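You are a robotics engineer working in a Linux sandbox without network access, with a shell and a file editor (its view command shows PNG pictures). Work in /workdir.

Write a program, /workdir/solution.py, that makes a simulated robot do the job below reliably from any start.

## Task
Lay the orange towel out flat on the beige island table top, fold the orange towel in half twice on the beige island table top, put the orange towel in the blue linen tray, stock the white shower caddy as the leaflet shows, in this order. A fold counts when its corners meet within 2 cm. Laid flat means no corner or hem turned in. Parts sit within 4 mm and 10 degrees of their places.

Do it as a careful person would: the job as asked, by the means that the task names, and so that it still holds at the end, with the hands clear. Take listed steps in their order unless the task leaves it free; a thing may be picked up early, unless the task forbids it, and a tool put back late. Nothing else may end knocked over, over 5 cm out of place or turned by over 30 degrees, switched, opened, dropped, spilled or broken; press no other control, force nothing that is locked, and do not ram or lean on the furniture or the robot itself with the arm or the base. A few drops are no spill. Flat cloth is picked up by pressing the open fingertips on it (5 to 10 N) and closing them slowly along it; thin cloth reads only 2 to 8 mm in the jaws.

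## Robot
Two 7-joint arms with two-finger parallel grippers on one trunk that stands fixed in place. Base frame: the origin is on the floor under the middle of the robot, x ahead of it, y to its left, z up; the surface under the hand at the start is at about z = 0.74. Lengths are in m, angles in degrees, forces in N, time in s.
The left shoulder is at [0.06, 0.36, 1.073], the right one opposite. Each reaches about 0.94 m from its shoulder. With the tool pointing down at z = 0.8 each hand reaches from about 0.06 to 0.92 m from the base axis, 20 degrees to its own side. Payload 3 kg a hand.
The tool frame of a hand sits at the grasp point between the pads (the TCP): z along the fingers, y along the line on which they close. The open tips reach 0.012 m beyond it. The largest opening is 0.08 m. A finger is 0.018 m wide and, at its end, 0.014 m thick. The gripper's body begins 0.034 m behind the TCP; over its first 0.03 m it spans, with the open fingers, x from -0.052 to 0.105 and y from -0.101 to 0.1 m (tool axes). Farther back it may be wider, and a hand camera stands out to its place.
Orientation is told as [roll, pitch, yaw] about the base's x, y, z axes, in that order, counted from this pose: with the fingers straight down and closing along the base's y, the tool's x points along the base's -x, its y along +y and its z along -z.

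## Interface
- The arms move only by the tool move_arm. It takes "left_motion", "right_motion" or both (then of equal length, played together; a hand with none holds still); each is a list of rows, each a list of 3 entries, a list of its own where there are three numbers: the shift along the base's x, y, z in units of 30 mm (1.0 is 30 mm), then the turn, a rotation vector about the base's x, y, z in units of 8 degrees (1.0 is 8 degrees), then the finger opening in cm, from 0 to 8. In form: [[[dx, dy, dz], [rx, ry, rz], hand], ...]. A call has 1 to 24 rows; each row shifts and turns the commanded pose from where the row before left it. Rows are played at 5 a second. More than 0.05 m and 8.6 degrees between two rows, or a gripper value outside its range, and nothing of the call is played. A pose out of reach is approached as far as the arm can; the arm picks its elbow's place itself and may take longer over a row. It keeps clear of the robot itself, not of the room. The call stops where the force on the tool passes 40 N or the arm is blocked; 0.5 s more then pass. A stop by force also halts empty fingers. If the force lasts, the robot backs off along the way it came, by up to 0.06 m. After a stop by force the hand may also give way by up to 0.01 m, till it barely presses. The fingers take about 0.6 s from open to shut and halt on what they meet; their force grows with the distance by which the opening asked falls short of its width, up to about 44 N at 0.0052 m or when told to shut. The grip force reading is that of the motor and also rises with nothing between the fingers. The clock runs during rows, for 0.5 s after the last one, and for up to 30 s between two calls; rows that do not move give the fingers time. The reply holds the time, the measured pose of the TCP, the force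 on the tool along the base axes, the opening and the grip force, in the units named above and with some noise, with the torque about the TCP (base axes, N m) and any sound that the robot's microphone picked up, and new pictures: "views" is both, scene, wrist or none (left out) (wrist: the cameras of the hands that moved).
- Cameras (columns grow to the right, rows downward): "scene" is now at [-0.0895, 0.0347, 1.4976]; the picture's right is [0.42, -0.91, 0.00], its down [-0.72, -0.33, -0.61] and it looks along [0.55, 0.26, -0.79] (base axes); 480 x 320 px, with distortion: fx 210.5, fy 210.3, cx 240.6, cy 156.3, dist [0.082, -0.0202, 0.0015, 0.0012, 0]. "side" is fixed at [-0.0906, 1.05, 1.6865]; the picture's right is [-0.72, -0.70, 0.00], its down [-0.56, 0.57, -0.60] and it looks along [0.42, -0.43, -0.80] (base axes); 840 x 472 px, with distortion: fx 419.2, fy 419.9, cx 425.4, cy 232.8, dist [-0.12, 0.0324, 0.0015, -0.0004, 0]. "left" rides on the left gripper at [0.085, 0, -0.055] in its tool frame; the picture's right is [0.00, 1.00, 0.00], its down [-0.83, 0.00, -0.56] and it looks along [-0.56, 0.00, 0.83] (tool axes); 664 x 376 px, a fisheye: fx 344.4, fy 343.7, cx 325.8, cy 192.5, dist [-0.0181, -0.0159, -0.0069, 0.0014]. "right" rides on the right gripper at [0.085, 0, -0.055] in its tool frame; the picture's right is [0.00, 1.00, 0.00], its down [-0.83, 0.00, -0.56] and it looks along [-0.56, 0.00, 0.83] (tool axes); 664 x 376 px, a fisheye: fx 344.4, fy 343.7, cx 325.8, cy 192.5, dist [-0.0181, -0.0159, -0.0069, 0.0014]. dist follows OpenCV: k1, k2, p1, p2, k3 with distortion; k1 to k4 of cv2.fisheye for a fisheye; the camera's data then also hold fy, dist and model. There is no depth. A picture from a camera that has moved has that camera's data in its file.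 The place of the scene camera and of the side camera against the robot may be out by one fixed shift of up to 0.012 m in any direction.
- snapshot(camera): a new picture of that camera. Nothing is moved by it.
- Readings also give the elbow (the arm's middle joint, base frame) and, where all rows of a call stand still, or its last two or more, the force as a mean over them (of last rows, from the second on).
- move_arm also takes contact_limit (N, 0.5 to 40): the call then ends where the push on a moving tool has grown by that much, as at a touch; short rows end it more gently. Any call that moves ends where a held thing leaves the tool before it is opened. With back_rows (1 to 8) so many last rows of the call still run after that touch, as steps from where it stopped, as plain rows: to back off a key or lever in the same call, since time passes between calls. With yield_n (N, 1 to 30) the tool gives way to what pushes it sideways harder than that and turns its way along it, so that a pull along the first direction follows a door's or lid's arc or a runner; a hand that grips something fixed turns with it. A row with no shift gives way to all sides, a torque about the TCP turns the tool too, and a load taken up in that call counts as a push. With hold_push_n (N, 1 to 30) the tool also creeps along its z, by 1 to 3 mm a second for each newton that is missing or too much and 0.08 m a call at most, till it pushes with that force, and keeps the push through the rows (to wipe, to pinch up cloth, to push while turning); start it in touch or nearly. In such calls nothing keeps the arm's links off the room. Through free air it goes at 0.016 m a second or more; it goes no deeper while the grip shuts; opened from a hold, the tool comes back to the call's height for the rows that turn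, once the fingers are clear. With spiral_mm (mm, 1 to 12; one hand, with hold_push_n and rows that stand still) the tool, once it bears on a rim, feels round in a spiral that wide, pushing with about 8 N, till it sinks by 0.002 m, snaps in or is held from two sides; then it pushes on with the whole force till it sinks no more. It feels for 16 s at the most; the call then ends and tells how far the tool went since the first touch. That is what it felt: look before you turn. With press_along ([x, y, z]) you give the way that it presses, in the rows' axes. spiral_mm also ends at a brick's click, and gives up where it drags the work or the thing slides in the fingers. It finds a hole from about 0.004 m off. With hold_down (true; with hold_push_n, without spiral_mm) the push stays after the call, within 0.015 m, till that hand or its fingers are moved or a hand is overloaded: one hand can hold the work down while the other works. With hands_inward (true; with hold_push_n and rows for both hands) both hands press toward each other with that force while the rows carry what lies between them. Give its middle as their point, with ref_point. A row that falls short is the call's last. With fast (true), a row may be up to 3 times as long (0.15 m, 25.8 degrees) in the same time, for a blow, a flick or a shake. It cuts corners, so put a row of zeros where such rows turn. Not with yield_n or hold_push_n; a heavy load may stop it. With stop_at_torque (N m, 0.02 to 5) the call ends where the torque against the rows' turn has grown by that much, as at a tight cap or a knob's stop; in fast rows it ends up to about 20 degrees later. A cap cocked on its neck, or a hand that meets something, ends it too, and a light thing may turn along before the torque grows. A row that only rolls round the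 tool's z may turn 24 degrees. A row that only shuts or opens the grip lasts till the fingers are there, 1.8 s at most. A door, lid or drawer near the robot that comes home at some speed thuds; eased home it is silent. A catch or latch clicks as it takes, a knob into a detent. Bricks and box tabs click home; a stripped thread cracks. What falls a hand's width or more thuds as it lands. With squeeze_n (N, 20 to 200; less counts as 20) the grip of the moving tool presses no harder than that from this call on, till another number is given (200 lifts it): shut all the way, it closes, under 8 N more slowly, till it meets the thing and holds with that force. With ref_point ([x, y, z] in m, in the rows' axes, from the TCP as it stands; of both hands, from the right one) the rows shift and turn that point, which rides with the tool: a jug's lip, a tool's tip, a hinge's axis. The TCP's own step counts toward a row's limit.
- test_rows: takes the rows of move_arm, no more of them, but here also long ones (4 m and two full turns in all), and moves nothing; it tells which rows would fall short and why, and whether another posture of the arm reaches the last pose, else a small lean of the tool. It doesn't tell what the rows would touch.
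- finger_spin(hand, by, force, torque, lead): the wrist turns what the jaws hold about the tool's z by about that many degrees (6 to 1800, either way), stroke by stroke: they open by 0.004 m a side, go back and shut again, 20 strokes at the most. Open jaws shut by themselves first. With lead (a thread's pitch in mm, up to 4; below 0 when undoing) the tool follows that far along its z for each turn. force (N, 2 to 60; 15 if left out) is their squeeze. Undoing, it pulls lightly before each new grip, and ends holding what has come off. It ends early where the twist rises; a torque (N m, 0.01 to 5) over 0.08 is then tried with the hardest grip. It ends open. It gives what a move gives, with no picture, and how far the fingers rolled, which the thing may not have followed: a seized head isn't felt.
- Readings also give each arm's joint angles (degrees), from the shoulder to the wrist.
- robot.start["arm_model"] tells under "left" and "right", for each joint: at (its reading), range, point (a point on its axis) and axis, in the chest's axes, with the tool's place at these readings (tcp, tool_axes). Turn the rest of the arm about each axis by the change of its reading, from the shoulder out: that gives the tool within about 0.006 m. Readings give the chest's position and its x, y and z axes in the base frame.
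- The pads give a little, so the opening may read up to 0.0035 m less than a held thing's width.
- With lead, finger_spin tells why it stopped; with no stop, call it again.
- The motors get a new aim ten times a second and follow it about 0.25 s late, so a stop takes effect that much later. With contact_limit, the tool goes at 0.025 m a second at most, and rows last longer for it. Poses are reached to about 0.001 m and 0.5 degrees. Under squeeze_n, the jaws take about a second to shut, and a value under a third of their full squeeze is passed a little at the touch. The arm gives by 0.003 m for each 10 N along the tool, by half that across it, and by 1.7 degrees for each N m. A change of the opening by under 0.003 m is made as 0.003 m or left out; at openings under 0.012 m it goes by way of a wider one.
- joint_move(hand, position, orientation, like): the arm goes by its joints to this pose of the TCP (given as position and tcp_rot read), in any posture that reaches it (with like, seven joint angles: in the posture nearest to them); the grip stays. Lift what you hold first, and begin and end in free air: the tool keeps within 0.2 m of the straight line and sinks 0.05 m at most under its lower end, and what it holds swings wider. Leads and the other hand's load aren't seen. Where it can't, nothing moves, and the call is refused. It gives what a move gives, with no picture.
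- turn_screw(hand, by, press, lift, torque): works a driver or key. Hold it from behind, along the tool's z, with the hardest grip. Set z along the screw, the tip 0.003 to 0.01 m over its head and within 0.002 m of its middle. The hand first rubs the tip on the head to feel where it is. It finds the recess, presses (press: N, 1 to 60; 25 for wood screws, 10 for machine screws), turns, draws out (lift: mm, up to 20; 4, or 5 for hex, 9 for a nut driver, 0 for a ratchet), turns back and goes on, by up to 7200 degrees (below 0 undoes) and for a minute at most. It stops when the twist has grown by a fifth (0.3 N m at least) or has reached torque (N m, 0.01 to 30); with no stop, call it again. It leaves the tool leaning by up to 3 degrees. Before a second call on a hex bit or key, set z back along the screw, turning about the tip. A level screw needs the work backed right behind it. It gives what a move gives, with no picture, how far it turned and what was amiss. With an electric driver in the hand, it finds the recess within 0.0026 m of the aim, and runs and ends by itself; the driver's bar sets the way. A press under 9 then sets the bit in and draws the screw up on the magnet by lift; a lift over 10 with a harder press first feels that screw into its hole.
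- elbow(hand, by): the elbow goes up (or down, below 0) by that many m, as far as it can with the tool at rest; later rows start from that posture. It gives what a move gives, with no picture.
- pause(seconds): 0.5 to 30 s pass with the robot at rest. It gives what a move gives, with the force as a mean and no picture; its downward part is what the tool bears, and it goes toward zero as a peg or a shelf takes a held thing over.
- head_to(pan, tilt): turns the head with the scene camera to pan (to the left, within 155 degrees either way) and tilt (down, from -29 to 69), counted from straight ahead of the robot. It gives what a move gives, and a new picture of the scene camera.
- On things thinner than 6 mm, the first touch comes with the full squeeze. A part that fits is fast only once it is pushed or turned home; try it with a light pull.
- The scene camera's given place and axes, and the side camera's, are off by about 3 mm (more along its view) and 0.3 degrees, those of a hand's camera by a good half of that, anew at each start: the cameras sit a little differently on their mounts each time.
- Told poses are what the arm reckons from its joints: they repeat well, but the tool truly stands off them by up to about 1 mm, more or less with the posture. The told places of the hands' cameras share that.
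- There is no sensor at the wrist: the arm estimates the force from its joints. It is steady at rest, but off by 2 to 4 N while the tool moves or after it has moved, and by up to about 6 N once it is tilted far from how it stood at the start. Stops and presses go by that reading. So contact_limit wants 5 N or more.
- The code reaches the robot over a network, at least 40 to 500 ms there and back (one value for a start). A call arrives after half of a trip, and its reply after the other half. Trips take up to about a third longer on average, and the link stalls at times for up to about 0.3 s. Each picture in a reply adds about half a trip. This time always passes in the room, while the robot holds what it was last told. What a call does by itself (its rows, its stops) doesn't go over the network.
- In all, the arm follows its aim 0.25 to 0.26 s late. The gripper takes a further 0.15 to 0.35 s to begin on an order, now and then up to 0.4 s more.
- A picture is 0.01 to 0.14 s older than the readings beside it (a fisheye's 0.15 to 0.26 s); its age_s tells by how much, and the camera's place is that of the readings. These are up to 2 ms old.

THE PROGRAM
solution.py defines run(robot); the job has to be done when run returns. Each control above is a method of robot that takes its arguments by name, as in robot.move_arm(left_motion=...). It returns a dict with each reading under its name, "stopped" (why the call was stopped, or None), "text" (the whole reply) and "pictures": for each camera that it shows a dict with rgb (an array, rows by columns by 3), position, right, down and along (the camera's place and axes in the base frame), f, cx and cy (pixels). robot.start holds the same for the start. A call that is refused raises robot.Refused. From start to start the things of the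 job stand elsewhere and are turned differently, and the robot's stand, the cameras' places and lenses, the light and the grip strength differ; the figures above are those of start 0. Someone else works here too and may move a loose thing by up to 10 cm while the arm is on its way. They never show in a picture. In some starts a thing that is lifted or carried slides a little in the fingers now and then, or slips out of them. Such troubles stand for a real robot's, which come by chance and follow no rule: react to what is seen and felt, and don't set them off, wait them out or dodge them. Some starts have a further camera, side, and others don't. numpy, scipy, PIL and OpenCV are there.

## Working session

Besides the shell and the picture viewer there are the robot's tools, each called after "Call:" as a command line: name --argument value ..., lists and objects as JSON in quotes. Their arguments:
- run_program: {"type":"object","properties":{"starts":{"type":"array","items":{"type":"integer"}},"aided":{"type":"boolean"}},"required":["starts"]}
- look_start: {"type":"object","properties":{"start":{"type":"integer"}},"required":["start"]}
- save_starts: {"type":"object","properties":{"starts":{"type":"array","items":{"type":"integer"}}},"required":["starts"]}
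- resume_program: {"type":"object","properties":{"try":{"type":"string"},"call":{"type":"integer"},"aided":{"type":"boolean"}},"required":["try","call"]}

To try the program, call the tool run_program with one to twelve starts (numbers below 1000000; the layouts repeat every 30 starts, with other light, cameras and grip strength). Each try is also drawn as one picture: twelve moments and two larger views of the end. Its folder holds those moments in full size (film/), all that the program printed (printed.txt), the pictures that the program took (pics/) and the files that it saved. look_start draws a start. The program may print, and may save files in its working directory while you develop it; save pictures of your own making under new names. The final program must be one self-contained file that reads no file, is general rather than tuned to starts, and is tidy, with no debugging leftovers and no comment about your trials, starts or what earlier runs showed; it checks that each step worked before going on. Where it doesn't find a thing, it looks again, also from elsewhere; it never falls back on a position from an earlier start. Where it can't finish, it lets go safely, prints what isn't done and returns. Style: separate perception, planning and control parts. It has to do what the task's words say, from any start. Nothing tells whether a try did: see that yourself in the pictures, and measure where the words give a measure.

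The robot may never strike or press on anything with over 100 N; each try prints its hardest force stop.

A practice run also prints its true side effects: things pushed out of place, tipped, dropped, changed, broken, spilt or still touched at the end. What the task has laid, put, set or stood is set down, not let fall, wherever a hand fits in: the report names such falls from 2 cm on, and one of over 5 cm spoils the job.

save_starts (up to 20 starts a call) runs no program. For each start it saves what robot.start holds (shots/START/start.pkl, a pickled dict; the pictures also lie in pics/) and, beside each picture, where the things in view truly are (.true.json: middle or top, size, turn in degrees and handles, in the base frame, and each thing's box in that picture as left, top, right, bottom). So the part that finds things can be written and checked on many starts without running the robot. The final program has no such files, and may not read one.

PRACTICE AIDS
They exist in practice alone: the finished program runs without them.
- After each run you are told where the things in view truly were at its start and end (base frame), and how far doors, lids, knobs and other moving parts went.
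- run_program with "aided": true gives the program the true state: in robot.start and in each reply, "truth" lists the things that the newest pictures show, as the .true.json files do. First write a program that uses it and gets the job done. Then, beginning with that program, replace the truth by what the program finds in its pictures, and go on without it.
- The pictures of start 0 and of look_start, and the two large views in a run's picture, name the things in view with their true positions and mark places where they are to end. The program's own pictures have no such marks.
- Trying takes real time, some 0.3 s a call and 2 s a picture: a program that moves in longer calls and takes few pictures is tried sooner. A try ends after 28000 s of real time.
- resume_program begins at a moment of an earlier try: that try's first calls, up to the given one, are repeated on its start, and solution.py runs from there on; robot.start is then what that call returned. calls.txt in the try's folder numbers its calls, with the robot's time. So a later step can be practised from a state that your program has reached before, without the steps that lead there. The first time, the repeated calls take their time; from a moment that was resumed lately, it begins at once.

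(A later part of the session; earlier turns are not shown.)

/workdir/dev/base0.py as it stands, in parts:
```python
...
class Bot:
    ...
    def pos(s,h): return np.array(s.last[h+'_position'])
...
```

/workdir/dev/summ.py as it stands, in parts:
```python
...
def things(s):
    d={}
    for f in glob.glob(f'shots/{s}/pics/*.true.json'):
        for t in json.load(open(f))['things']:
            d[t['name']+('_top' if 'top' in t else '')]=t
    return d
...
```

```bash
cd /workdir; ls -R runs/003_start0 | head -80; cat runs/003_start0/calls.txt; head -c 6000 runs/003_start0/printed.txt | tail -c 4000
```

```text
runs/003_start0:
calls.txt
film
film.png
pics
printed.txt
snap_01_left_leaf1.pkl
snap_02_left_leaf2.pkl
snap_03_left_leaf3.pkl
snap_04_left_leaf4.pkl
snap_05_left_caddy.pkl
snap_06_left_board.pkl
snap_07_left_towel.pkl
snap_08_left_towel2.pkl
snap_09_left_hang.pkl
snap_10_side_hang.pkl
snap_11_scene_hang.pkl
solution.py

runs/003_start0/film:
00_0s.png
01_6s.png
02_6s.png
03_12s.png
04_18s.png
05_26s.png
06_26s.png
07_37s.png
08_42s.png
09_42s.png
10_42s.png
11_43s.png

runs/003_start0/pics:
000_left.json
000_left.png
000_right.json
000_right.png
000_scene.json
000_scene.png
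000_side.json
000_side.png
002_left.json
002_left.png
004_left.json
004_left.png
007_left.json
007_left.png
009_left.json
009_left.png
012_left.json
012_left.png
014_left.json
014_left.png
017_left.json
017_left.png
019_left.json
019_left.png
025_left.json
025_left.png
026_side.json
026_side.png
028_scene.json
028_scene.png
1 2.1 s move_arm
2 2.5 s snapshot
3 4.2 s move_arm
4 4.6 s snapshot
5 6.2 s move_arm
6 6.5 s snapshot
7 8.5 s move_arm
8 8.8 s snapshot
9 11.6 s move_arm
10 11.9 s snapshot
11 14.4 s move_arm
12 14.7 s snapshot
13 18.4 s move_arm
14 18.8 s snapshot
15 20.8 s move_arm
16 21.1 s snapshot
17 26.3 s move_arm
18 36.6 s move_arm
19 41.2 s move_arm
20 41.5 s snapshot
21 42.0 s snapshot
22 42.4 s snapshot
]
left_opening: 0.0801
left_gripper_force: 0.0
left_joint angles: [22.9, 1.2, -30.9, 143.8, 85.8, 5.3, -92.2]
left_elbow: [0.1479, 0.369, 1.3869]
right_position: [0.3995, -0.1503, 1.0497]
right_tcp_rot: [0.1, -0.1, -0.1]
right_ft_force: [0.0, 1.1, -1.2]
right_wrist_torque: [-0.08, 0.31, 0.08]
right_opening: 0.0801
right_gripper_force: 0.0
right_joint angles: [32.4, -24.6, -0.6, 147.3, -0.3, 57.2, 32.0]
right_elbow: [0.012, -0.3911, 1.3951]
left joints allow a turn about the tool's z of: [110.0, -210.0]
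right joints allow a turn about the tool's z of: [130.0, -290.0]
chest position: [-0.0001, 0.0001, 1.0731]
chest axes: [[1.0, -0.0002, 0.0001], [0.0002, 1.0, -0.0001], [-0.0001, 0.0001, 1.0]]
head pan, tilt: [25.0, 52.3] 4.289260387420654
leaf1 {'name': 'orange towel', 'centre': [0.525, 0.354, 0.763], 'corners': [[0.398, 0.368, 0.743], [0.643, 0.255, 0.752], [0.609, 0.409, 0.776], [0.38, 0.404, 0.766]], 'top_z': 0.806, 'own_corners': [[0.516, 0.32, 0.742], [0.643, 0.255, 0.752], [0.636, 0.3, 0.773], [0.398, 0.368, 0.743]], 'lies_open': 0.24}
taken
leaf2 {'name': 'orange towel', 'centre': [0.525, 0.354, 0.763], 'corners': [[0.398, 0.368, 0.743], [0.643, 0.255, 0.752], [0.609, 0.409, 0.776], [0.38, 0.404, 0.766]], 'top_z': 0.806, 'own_corners': [[0.516, 0.32, 0.742], [0.643, 0.255, 0.752], [0.636, 0.3, 0.773], [0.398, 0.368, 0.743]], 'lies_open': 0.24}
leaf3 {'name': 'orange towel', 'centre': [0.525, 0.354, 0.763], 'corners': [[0.398, 0.368, 0.743], [0.643, 0.255, 0.752], [0.609, 0.409, 0.776], [0.38, 0.404, 0.766]], 'top_z': 0.806, 'own_corners': [[0.516, 0.32, 0.742], [0.643, 0.255, 0.752], [0.636, 0.3, 0.773], [0.398, 0.368, 0.743]], 'lies_open': 0.24}
leaf4 {'name': 'orange towel', 'centre': [0.525, 0.354, 0.763], 'corners': [[0.398, 0.368, 0.743], [0.643, 0.255, 0.752], [0.609, 0.409, 0.776], [0.38, 0.404, 0.766]], 'top_z': 0.806, 'own_corners': [[0.516, 0.32, 0.742], [0.643, 0.255, 0.752], [0.636, 0.3, 0.773], [0.398, 0.368, 0.743]], 'lies_open': 0.24}
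caddy {'name': 'orange towel', 'centre': [0.525, 0.354, 0.763], 'corners': [[0.398, 0.368, 0.743], [0.643, 0.255, 0.752], [0.609, 0.409, 0.776], [0.38, 0.404, 0.766]], 'top_z': 0.806, 'own_corners': [[0.516, 0.32, 0.742], [0.643, 0.255, 0.752], [0.636, 0.3, 0.773], [0.398, 0.368, 0.743]], 'lies_open': 0.24}
board {'name': 'orange towel', 'centre': [0.525, 0.354, 0.763], 'corners': [[0.398, 0.368, 0.743], [0.643, 0.255, 0.752], [0.609, 0.409, 0.776], [0.38, 0.404, 0.766]], 'top_z': 0.806, 'own_corners': [[0.516, 0.32, 0.742], [0.643, 0.255, 0.752], [0.636, 0.3, 0.773], [0.398, 0.368, 0.743]], 'lies_open': 0.24}
towel {'name': 'orange towel', 'centre': [0.525, 0.354, 0.763], 'corners': [[0.398, 0.368, 0.743], [0.643, 0.255, 0.752], [0.609, 0.409, 0.776], [0.38, 0.404, 0.766]], 'top_z': 0.806, 'own_corners': [[0.516, 0.32, 0.742], [0.643, 0.255, 0.752], [0.636, 0.3, 0.773], [0.398, 0.368, 0.743]], 'lies_open': 0.24}
time: 18.4
left_position: [0.5506, 0.351, 0.95]
left_tcp_rot: [-0.4, 30.3, -0.2]
left_ft_force: [0.5, 2.5, 1.4]
left_wrist_torque: [-0.05, 0.0, 0.29]
left_opening: 0.0801
left_gripper_force: 0.2
left_joint angles: [58.8, 34.8, -65.6, 111.3, 25.9, 87.1, -20.4]
left_elbow: [0.2319, 0.221, 1.3127]
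right_position: [0.3996, -0.1502, 1.0497]
right_tcp_rot: [0.0, 0.0, -0.1]
right_ft_force: [1.0, 0.6, -0.5]
right_wrist_torque: [0.08, 0.21, -0.01]
right_opening: 0.0801
right_gripper_force: 0.1
right_joint angles: [32.3, -24.6, -0.6, 147.3, -0.3, 57.3, 32.0]
right_elbow: [0.013, -0.3911, 1.3951]
left joints allow a turn about the tool's z of: [200.0, -160.0]
chest position: [0.0, 0.0001, 1.0731]
chest axes: [[1.0, 0.0, 0.0], [0.0, 1.0, 0.0], [0.0, 0.0, 1.0]]
head pan, tilt: [25.0, 52.3] 45.210917472839355
towel2 {'name': 'orange towel', 'centre': [0.525, 0.354, 0.763], 'corners': [[0.398, 0.368, 0.743], [0.643, 0.255, 0.752], [0.609, 0.409, 0.776], [0.38, 0.404, 0.766]], 'top_z': 0.806, 'own_corners': [[0.516, 0.32, 0.742], [0.643, 0.255, 0.752], [0.636, 0.3, 0.773], [0.398, 0.
```

View /workdir/runs/003_start0/film.png

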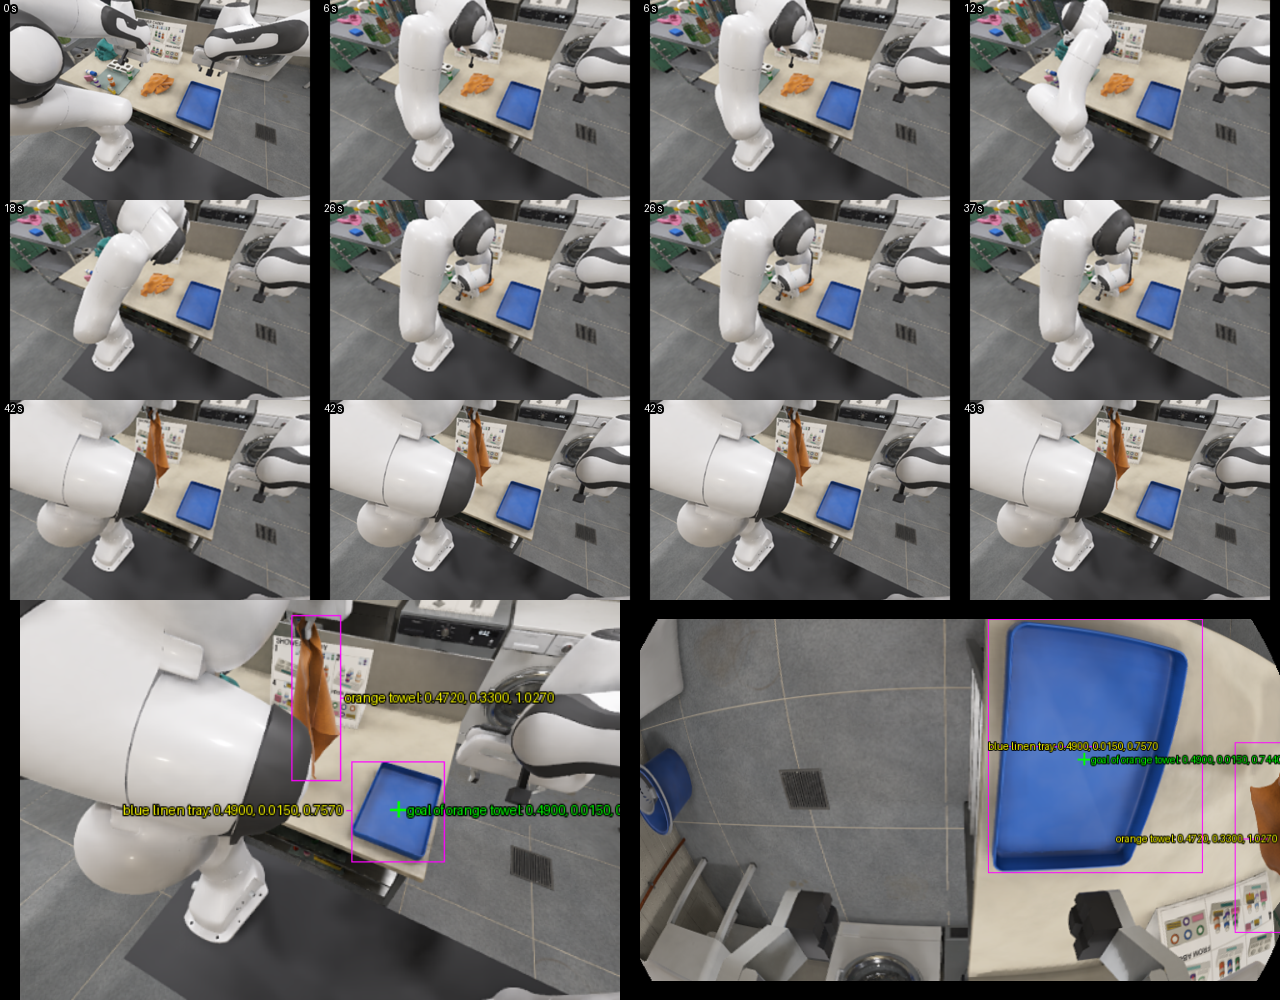

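```bash
cd /workdir; python3 - <<'E'
import cv2, numpy as np
d='runs/003_start0/pics/'
def L(n,rot=True):
    a=cv2.imread(d+n+'.png'); 
    a=cv2.resize(a,None,fx=1.5,fy=1.5,interpolation=cv2.INTER_CUBIC)
    return a[::-1,::-1] if rot else a
cv2.imwrite('tmp/a.png',np.vstack([np.hstack([L('002_left'),L('004_left')]),np.hstack([L('007_left'),L('009_left')])]))
cv2.imwrite('tmp/b.png',np.vstack([np.hstack([L('012_left'),L('014_left')]),np.hstack([L('017_left'),L('019_left')])]))
E
```

```text
(no output)
```

View /workdir/tmp/a.png

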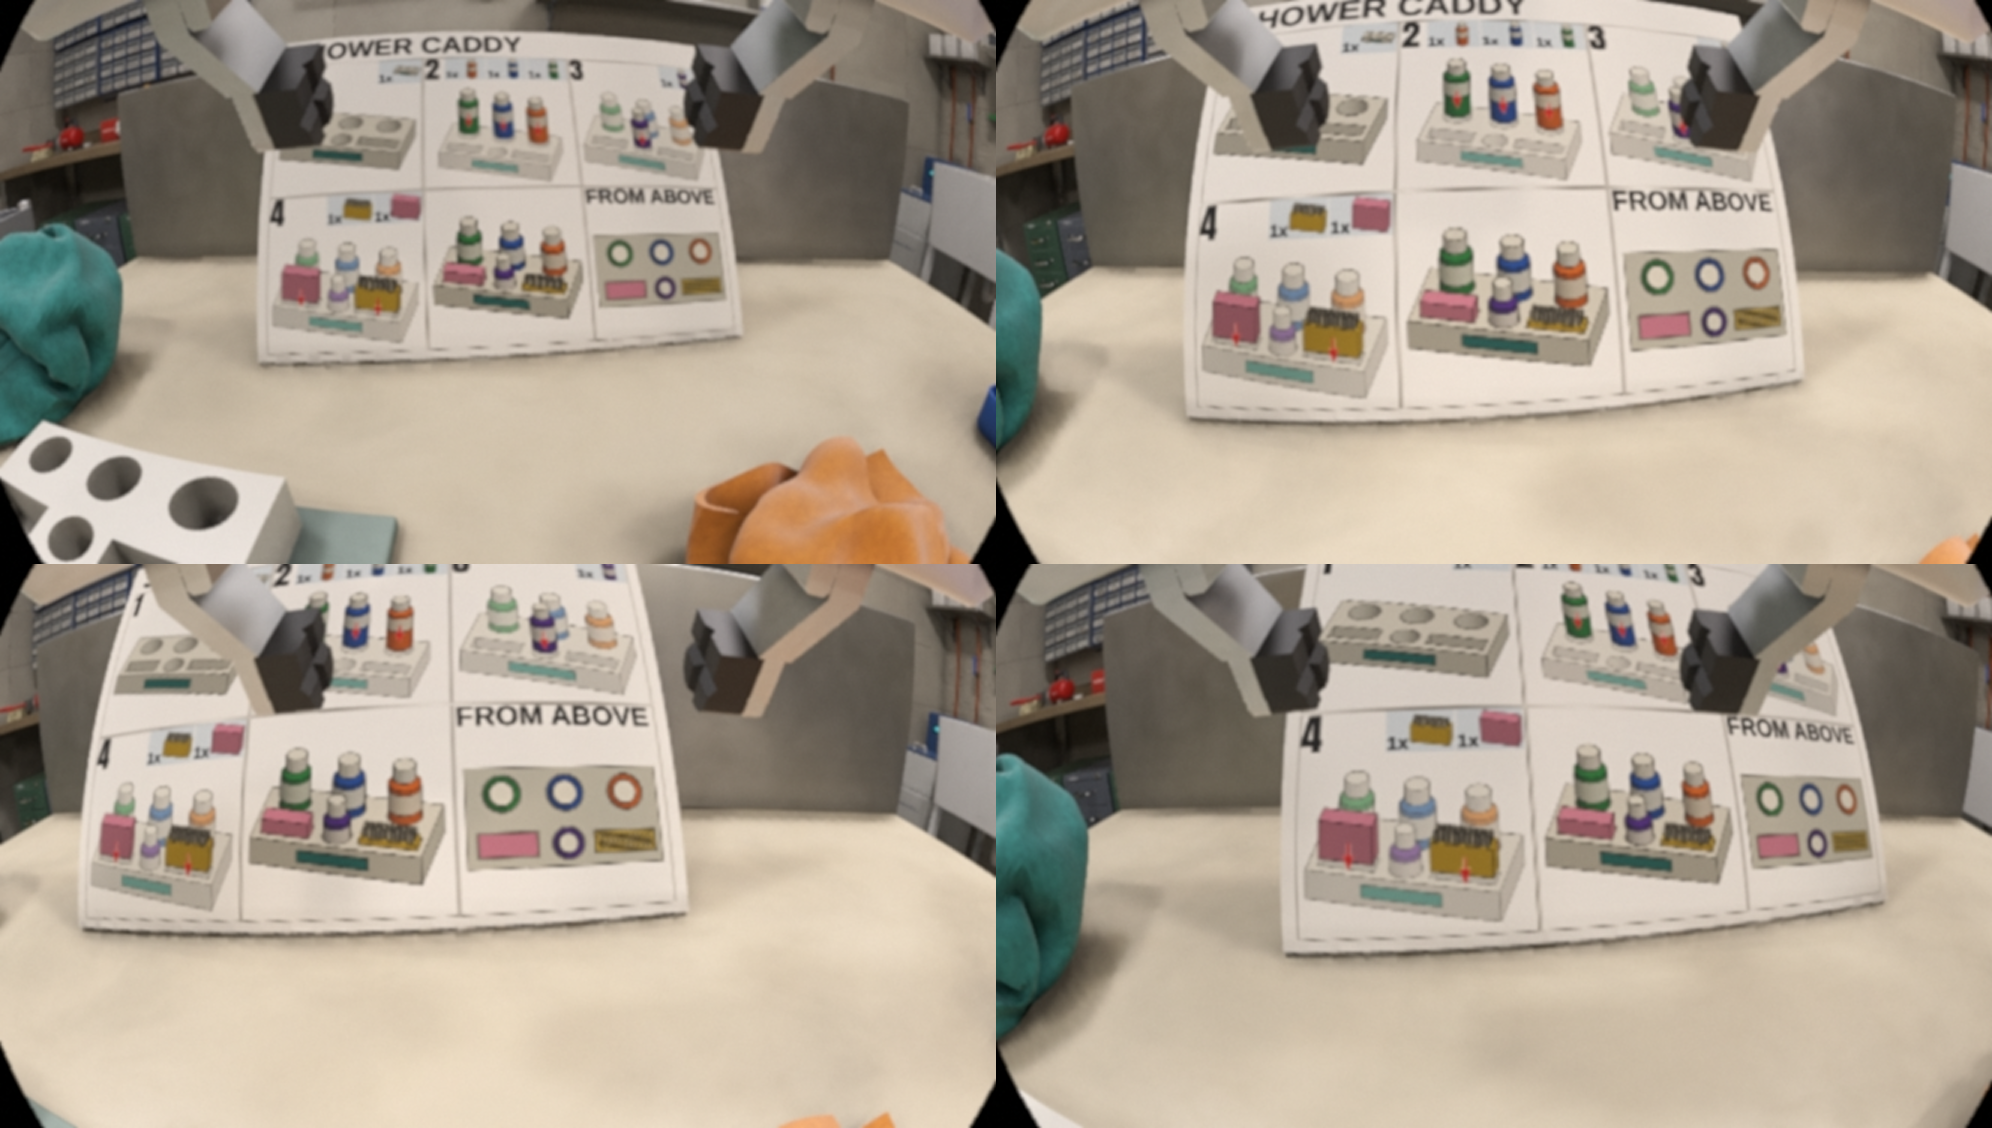

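View /workdir/tmp/b.png

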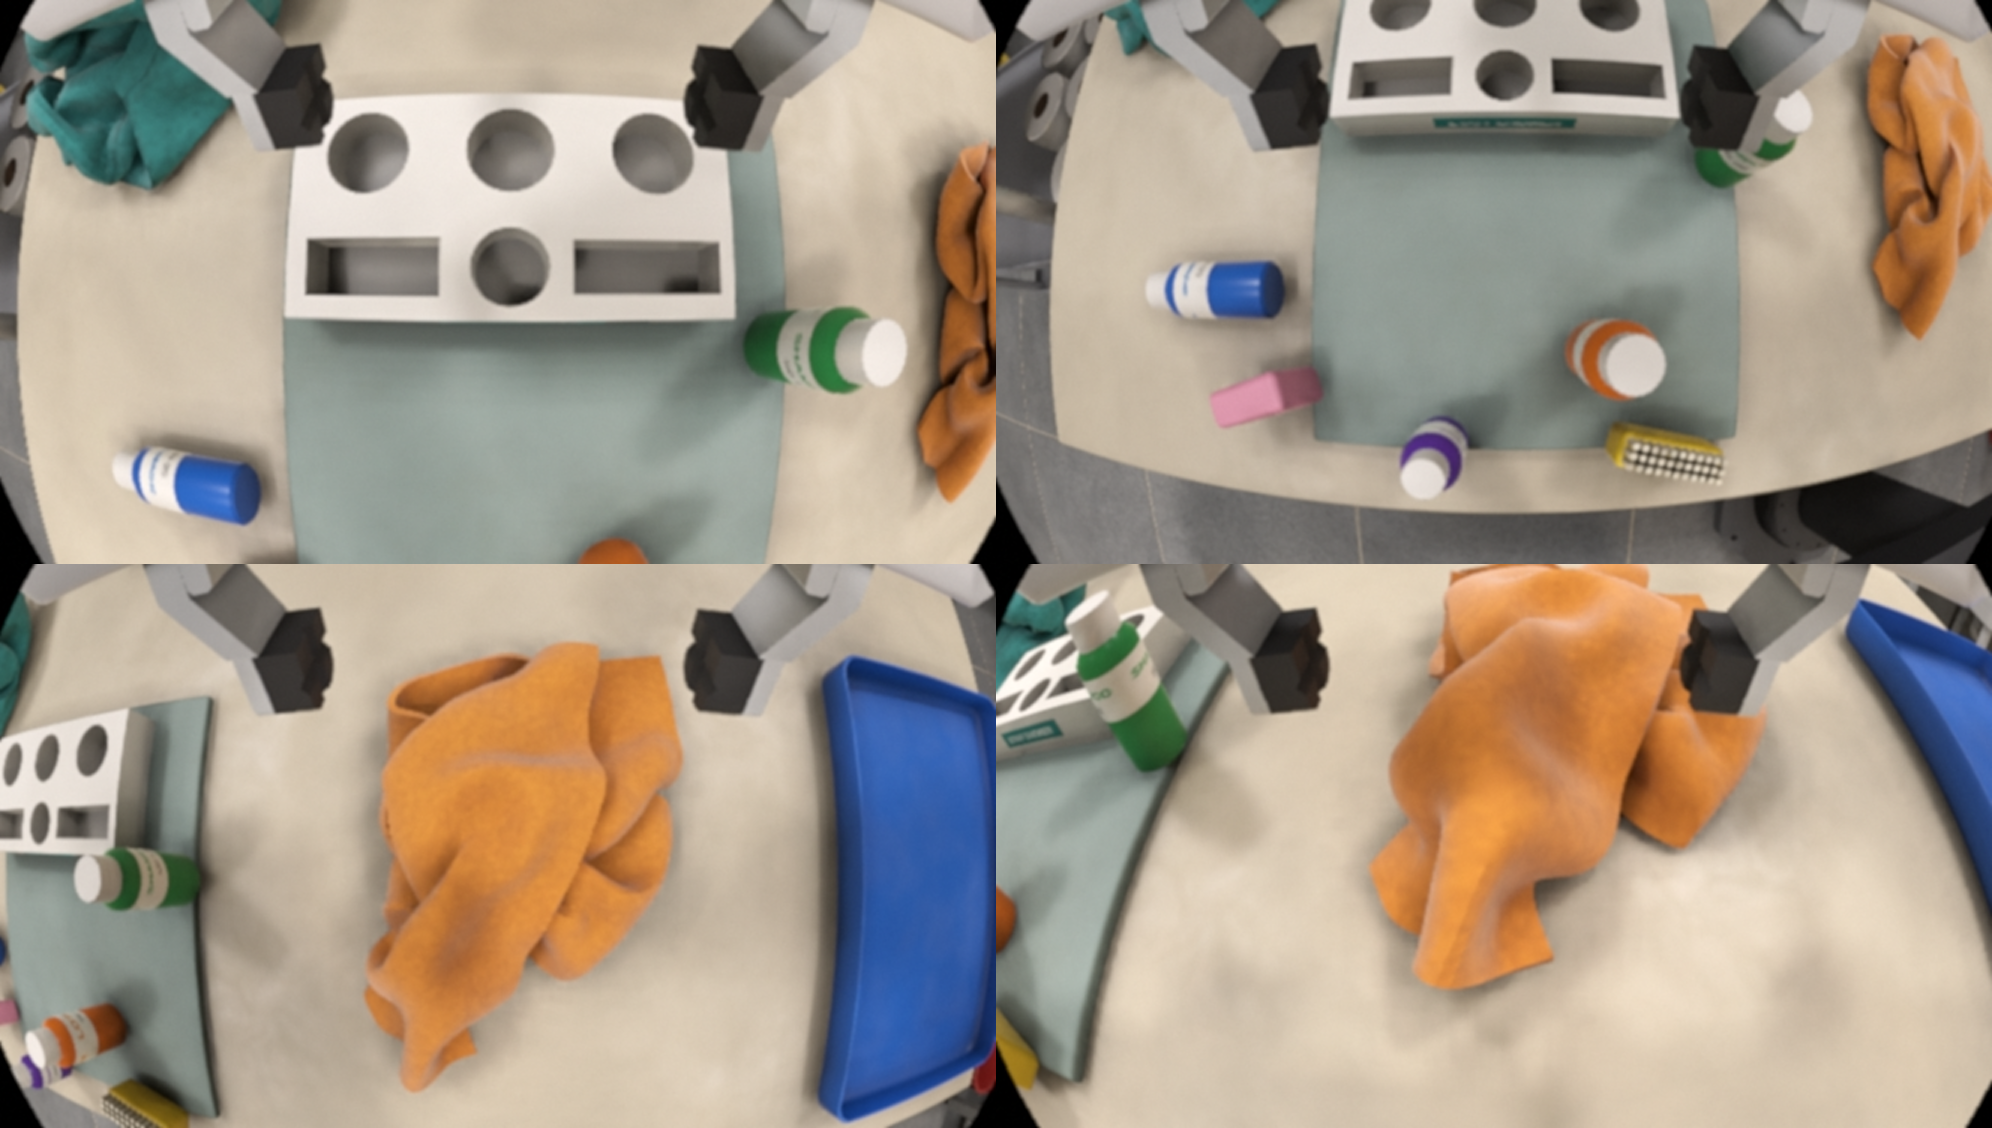

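```bash
cd /workdir; which gcc g++ cc clang; cat > dev/cam.py <<'E'
import numpy as np, cv2, json, pickle
class View:
    def __init__(s,p):
        s.rgb=np.asarray(p['rgb']); s.pos=np.array(p['position'],float)
        A=np.array([p['right'],p['down'],p['along']],float); u,_,vt=np.linalg.svd(A); s.A=u@vt
        s.f=np.array([p['f'],p.get('fy',p['f'])]); s.c=np.array([p['cx'],p['cy']]); s.k=np.array(p.get('dist',[0]*5),float); s.fish=p.get('model')=='fisheye'
    def project(s,P):
        q=(np.asarray(P,float)-s.pos)@s.A.T
        if s.fish:
            r=np.hypot(q[...,0],q[...,1])+1e-12; t=np.arctan2(r,q[...,2]); t2=np.minimum(t,1.35)**2
            d=t*(1+t2*(s.k[0]+t2*(s.k[1]+t2*(s.k[2]+t2*s.k[3]))))
            return q[...,:2]*(d/r)[...,None]*s.f+s.c
        z=np.maximum(q[...,2],1e-3); x=q[...,0]/z; y=q[...,1]/z; r2=np.minimum(x*x+y*y,3)
        g=1+r2*(s.k[0]+r2*(s.k[1]+r2*s.k[4]))
        return np.stack([x*g+2*s.k[2]*x*y+s.k[3]*(r2+2*x*x),y*g+s.k[2]*(r2+2*y*y)+2*s.k[3]*x*y],-1)*s.f+s.c
    def rays(s,px):
        m=(np.asarray(px,float)-s.c)/s.f
        if s.fish:
            d=np.hypot(m[...,0],m[...,1])+1e-12; t=d.copy()
            for _ in range(12):
                t2=np.minimum(t,1.35)**2; t=d/(1+t2*(s.k[0]+t2*(s.k[1]+t2*(s.k[2]+t2*s.k[3]))))
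            q=np.concatenate([m*(np.sin(t)/d)[...,None],np.cos(t)[...,None]],-1)
        else:
            K=np.eye(3); u=cv2.undistortPoints(m.reshape(-1,1,2),K,s.k).reshape(m.shape)
            q=np.concatenate([u,np.ones(m.shape[:-1]+(1,))],-1); q/=np.linalg.norm(q,axis=-1,keepdims=True)
        return q@s.A
    def on_plane(s,px,z):
        d=s.rays(px); return s.pos+d*((z-s.pos[2])/d[...,2])[...,None]
    def ortho(s,x0,x1,y0,y1,z,res,img=None):
        X,Y=np.meshgrid(np.arange(x1,x0,-res),np.arange(y1,y0,-res),indexing='ij')
        uv=s.project(np.stack([X,Y,np.full_like(X,z)],-1)).astype(np.float32)
        return cv2.remap(s.rgb if img is None else img,uv[...,0],uv[...,1],cv2.INTER_CUBIC)
def load(path):
    p=json.load(open(path+'.json')); p['rgb']=cv2.imread(path+'.png')[...,::-1].copy(); return View(p)
def save(n,im): cv2.imwrite('/workdir/tmp/'+n+'.png',np.ascontiguousarray(im[...,::-1]) if im.ndim==3 else im)
def grid(im,x1,y1,res,step=0.05,col=(255,0,0)):
    im=im.copy()
    for x in np.arange(np.floor(x1/step)*step,x1-im.shape[0]*res,-step):
        r=int(round((x1-x)/res)); cv2.line(im,(0,r),(12,r),col); cv2.putText(im,f'{x:.2f}',(13,r+4),0,0.35,col)
        for y in np.arange(np.floor(y1/step)*step,y1-im.shape[1]*res,-step):
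            c=int(round((y1-y)/res)); cv2.drawMarker(im,(c,r),col,0,5)
    for y in np.arange(np.floor(y1/step)*step,y1-im.shape[1]*res,-step):
        c=int(round((y1-y)/res)); cv2.putText(im,f'{y:.2f}',(c-12,10),0,0.35,col)
    return im
E
python3 - <<'E'
import sys; sys.path.insert(0,'/workdir/dev')
from cam import *
v=load('runs/003_start0/pics/012_left')
a=grid(v.ortho(0.49,0.63,0.58,0.82,0.784,0.00025),0.63,0.82,0.00025,0.01)
v=load('shots/0/pics/000_side')
b=grid(v.ortho(0.1,1.1,-0.2,1.15,0.74,0.0014),1.1,1.15,0.0014,0.1)
save('a',np.vstack([a[:,:960],b[:,:960]]))
ims=[]
for s in (8,12,25,27,29,18,23,26,19,2,5,22):
    import pickle
    from summ import things
    o=np.array(things(s)['beige island table top_top']['top'])-[.674,.485,.74]
    v=load(f'shots/{s}/pics/000_side')
    ims.append(v.ortho(0.22+o[0],0.64+o[0],0.40+o[1],0.96+o[1],0.76,0.0012)[:350,:466])
save('b',np.vstack([np.hstack(ims[i:i+4]) for i in (0,4,8)]))
E
```

```text
which: no gcc in (/usr/local/sbin:/usr/local/bin:/usr/sbin:/usr/bin:/sbin:/bin)
which: no g++ in (/usr/local/sbin:/usr/local/bin:/usr/sbin:/usr/bin:/sbin:/bin)
which: no cc in (/usr/local/sbin:/usr/local/bin:/usr/sbin:/usr/bin:/sbin:/bin)
which: no clang in (/usr/local/sbin:/usr/local/bin:/usr/sbin:/usr/bin:/sbin:/bin)
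```

View /workdir/tmp/a.png

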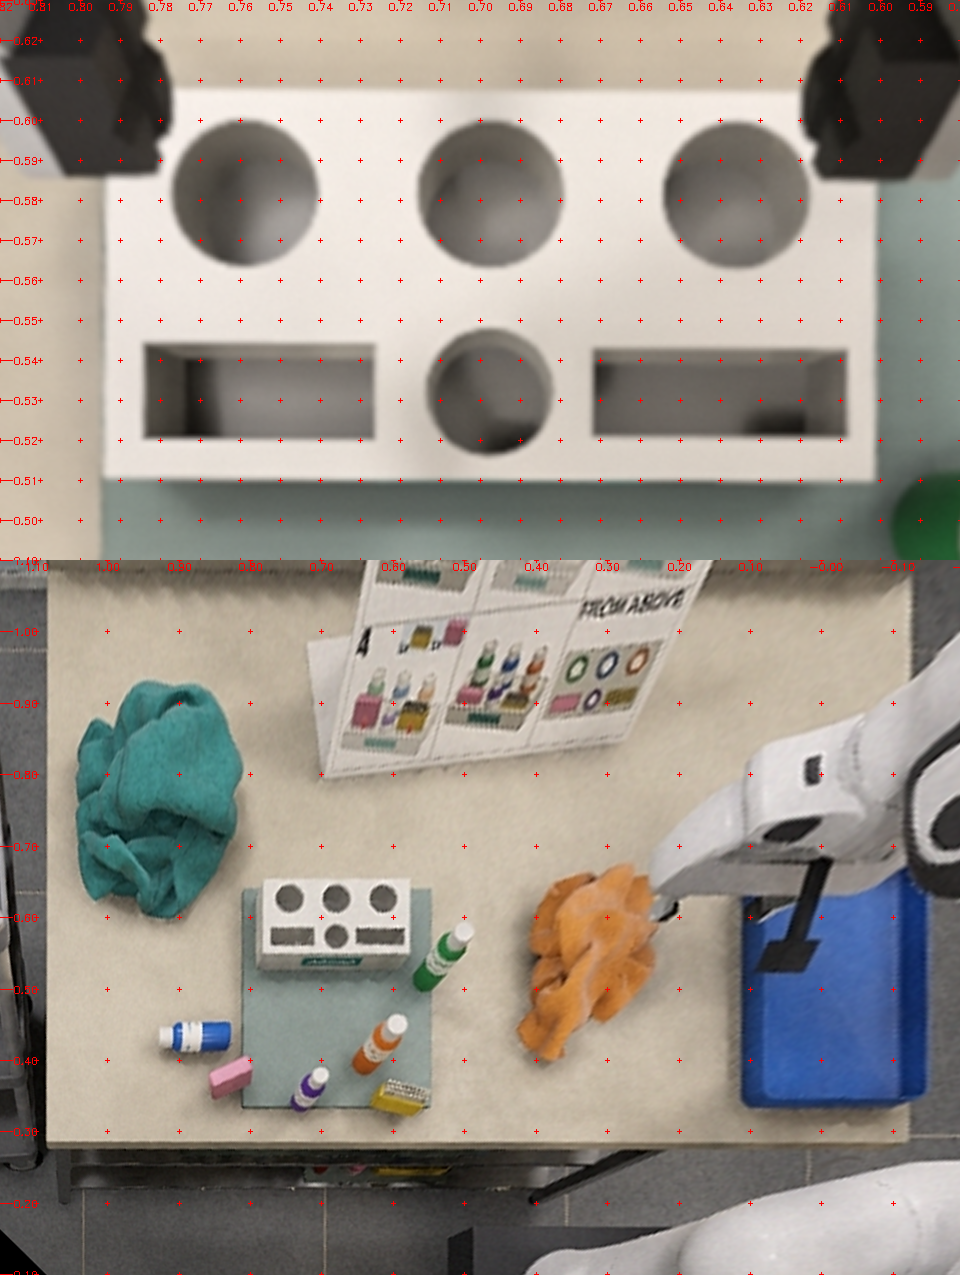

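View /workdir/tmp/b.png

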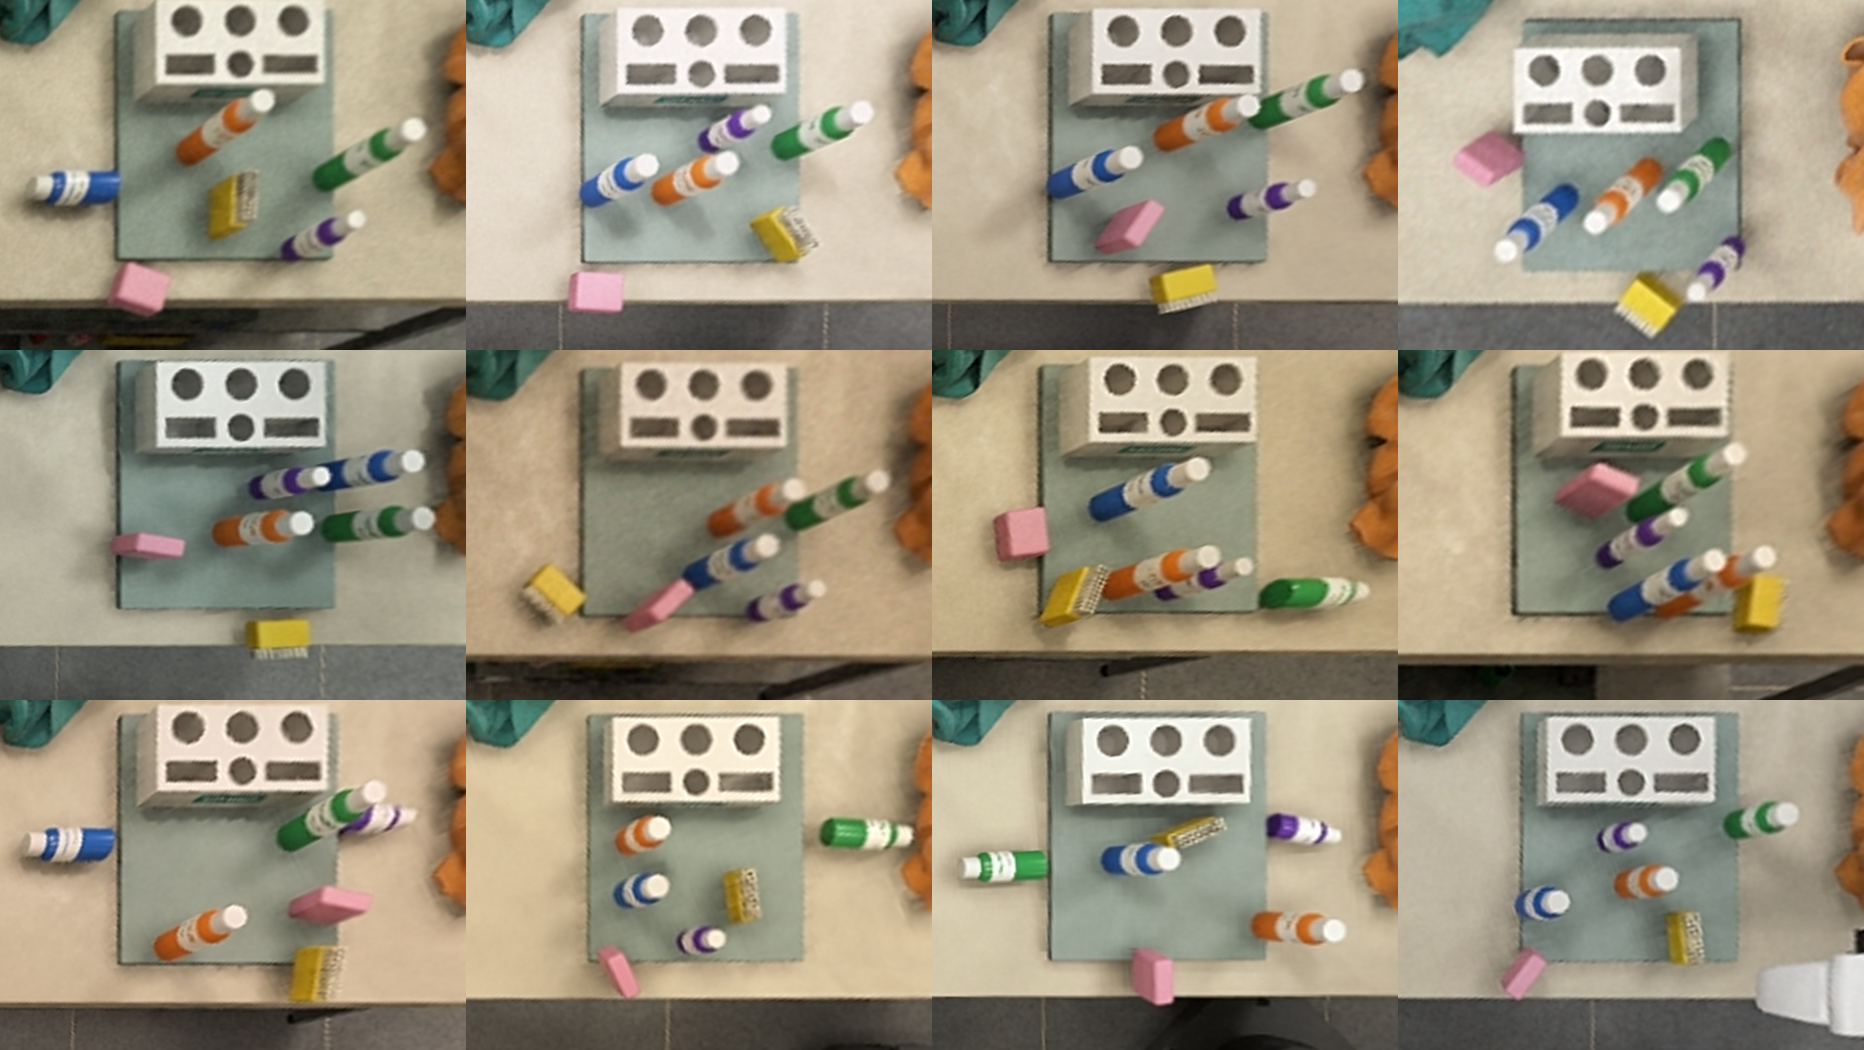

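```bash
cd /workdir; cat > dev/base0.py <<'E'
import time, pickle, sys
import numpy as np, cv2
from scipy.spatial.transform import Rotation as Rot
R0=np.diag([-1.,1.,-1.])
def rpy(r,p,y): return Rot.from_euler('xyz',[r,p,y],degrees=True).as_matrix()@R0
def rv(v): return Rot.from_rotvec(np.radians(np.array(v,float))).as_matrix()
def lean(yaw,tilt,az):
    a=np.radians(az); return rv(np.array([np.sin(a),-np.cos(a),0])*tilt)@rpy(0,0,yaw)
T0=time.time()
class Bot:
    def __init__(s,robot):
        s.r=robot; s.last=robot.start; s.open={h:(8 if robot.start[h+'_opening']>0.075 else 0 if robot.start[h+'_gripper_force']>15 else robot.start[h+'_opening']*100) for h in('left','right')}; s.n=0
        s.truth={}; s.take(robot.start)
    def take(s,r):
        for t in r.get('truth',[]) or []: s.truth[t['name']+('_top' if 'top' in t else '')]=t
    def pos(s,h): return np.array(s.last[h+'_position'])
    def rot(s,h): return rpy(*s.last[h+'_tcp_rot'])
    def path(s,paths,**kw):
        rows={}
        for h,P in paths.items():
            p,R=s.pos(h),s.rot(h); out=[]
            for w in P:
                if len(w)>2: s.open[h]=w[2]
                out.append([((np.array(w[0])-p)/0.03).tolist(),(np.degrees(Rot.from_matrix(w[1]@R.T).as_rotvec())/8).tolist(),float(s.open[h])])
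                p,R=np.array(w[0]),w[1]
            rows[h]=out; n=len(out)
        for i in range(0,n,24):
            s.last=s.r.move_arm(**{h+'_motion':v[i:i+24] for h,v in rows.items()},**kw); s.take(s.last)
            if s.last['stopped']: print('stopped',s.last['stopped']); break
        for h,P in paths.items():
            e=np.linalg.norm(s.pos(h)-P[-1][0])
            if e>0.005: print('short',h,round(e,3),s.pos(h),s.last[h+'_joint angles'])
        return s.last
    def go(s,step=0.045,**kw):
        g={h:kw.pop(h) for h in('left','right') if h in kw}
        g={h:(v if isinstance(v,list) else [v]) for h,v in g.items()}
        cur={h:(s.pos(h),s.rot(h),s.open[h]) for h in g}; paths={h:[] for h in g}
        for k in range(len(next(iter(g.values())))):
            n=1; tg={}
            for h in g:
                w=g[h][k]; p0,Ra,o0=cur[h]
                tg[h]=(np.array(w[0],float),w[1] if w[1] is not None else Ra,w[2] if len(w)>2 else o0)
                n=max(n,int(np.ceil(np.linalg.norm(tg[h][0]-p0)/step)),int(np.ceil(np.degrees(Rot.from_matrix(tg[h][1]@Ra.T).magnitude())/(8 if not kw.get('fast') else 16))))
            for h in g:
                p0,Ra,o0=cur[h]; p1,Rb,o1=tg[h]; w=Rot.from_matrix(Rb@Ra.T).as_rotvec()
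                paths[h]+=[(p0+(p1-p0)*i/n,Rot.from_rotvec(w*i/n).as_matrix()@Ra,o0+(o1-o0)*i/n) for i in range(1,n+1)]
                cur[h]=tg[h]
        return s.path(paths,**kw)
    def grip(s,n=4,**kw):
        g={h:kw.pop(h) for h in('left','right') if h in kw}
        P={h:[(s.pos(h)+[0,0,-0.00005*(i+1)],s.rot(h),s.open[h]+(o-s.open[h])*min(1,(i+1)/n)) for i in range(n)] for h,o in g.items()}
        for h,o in g.items(): P[h]+=[(P[h][-1][0],P[h][-1][1],o)]*2
        return s.path(P,**kw)
    def say(s,tag,*hs):
        print(f'[{tag}] t={s.last["time"]:.0f} real={time.time()-T0:.0f}',*[f'{h}: p={s.last[h+"_position"]} r={s.last[h+"_tcp_rot"]} F={s.last[h+"_ft_force"]} o={s.last[h+"_opening"]} g={s.last[h+"_gripper_force"]} j={s.last[h+"_joint angles"]}' for h in hs])
    def snap(s,cam,tag=''):
        r=s.r.snapshot(camera=cam); s.take(r)
        s.n+=1
        pickle.dump(dict(r),open(f'snap_{s.n:02d}_{cam}_{tag}.pkl','wb'))
        for t in r.get('truth',[]) or []:
            if t['name']=='orange towel': print('  ',tag,t['own_corners'],t['lies_open'],t['top_z'])
        return r
    def corners(s): return np.array(s.truth['orange towel']['own_corners'])
    def pinch(s,h,xy,R,w=4,z=0.7505):
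        s.go(**{h:[([xy[0],xy[1],0.83],R,w),([xy[0],xy[1],0.765],R,w)]})
        s.go(step=0.006,**{h:([xy[0],xy[1],z],R,w)}); s.say('down',h)
        s.grip(n=8,**{h:0}); s.say('pinched',h)
E
cat > dev/e2.py <<'E'
def run(robot):
    b=Bot(robot)
    var={0.3981:0,0.313:1,0.3829:2,0.4272:3}[robot.start['left_position'][0]]
    c=b.corners()
    D=rpy(0,0,0)
    if var<2:
        b.pinch('left',c[3][:2]+[0.008,0.008],rpy(0,0,-30 if var else 0),w=4)
    else:
        b.pinch('left',c[1][:2]+[-0.012,0.012],rpy(0,0,45 if var==2 else -45),w=4)
    R=b.rot('left')
    b.go(left=[([0.55,0.33,0.95],R),([0.62,0.33,1.27],lean(0,35,0))],right=[([0.42,0.0,1.05],rpy(0,0,0)),([0.42,0.0,1.08],rpy(0,-30,60))])
    b.say('hang','left','right')
    b.snap('right','hang'); b.snap('side','hang')
    b.go(left=[([0.72,0.33,1.22],lean(0,35,0)),([0.62,0.33,1.05],lean(0,25,0)),([0.45,0.33,0.85],lean(0,10,0)),([0.36,0.33,0.78],D)],step=0.035)
    b.say('laid','left')
    b.snap('side','laid')
    b.go(left=[([0.36,0.33,0.76],D),([0.36,0.33,0.76],D,5),([0.36,0.33,0.80],D,8),([0.50,0.33,1.05],rpy(0,25,0))],right=[([0.42,0.0,1.08],rpy(0,-30,60))]*3+[([0.42,-0.05,1.05],D)])
    b.snap('left','laid')
    b.say('end','left')
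E
cat dev/base0.py dev/e2.py > solution.py
```

```text
(no output)
```

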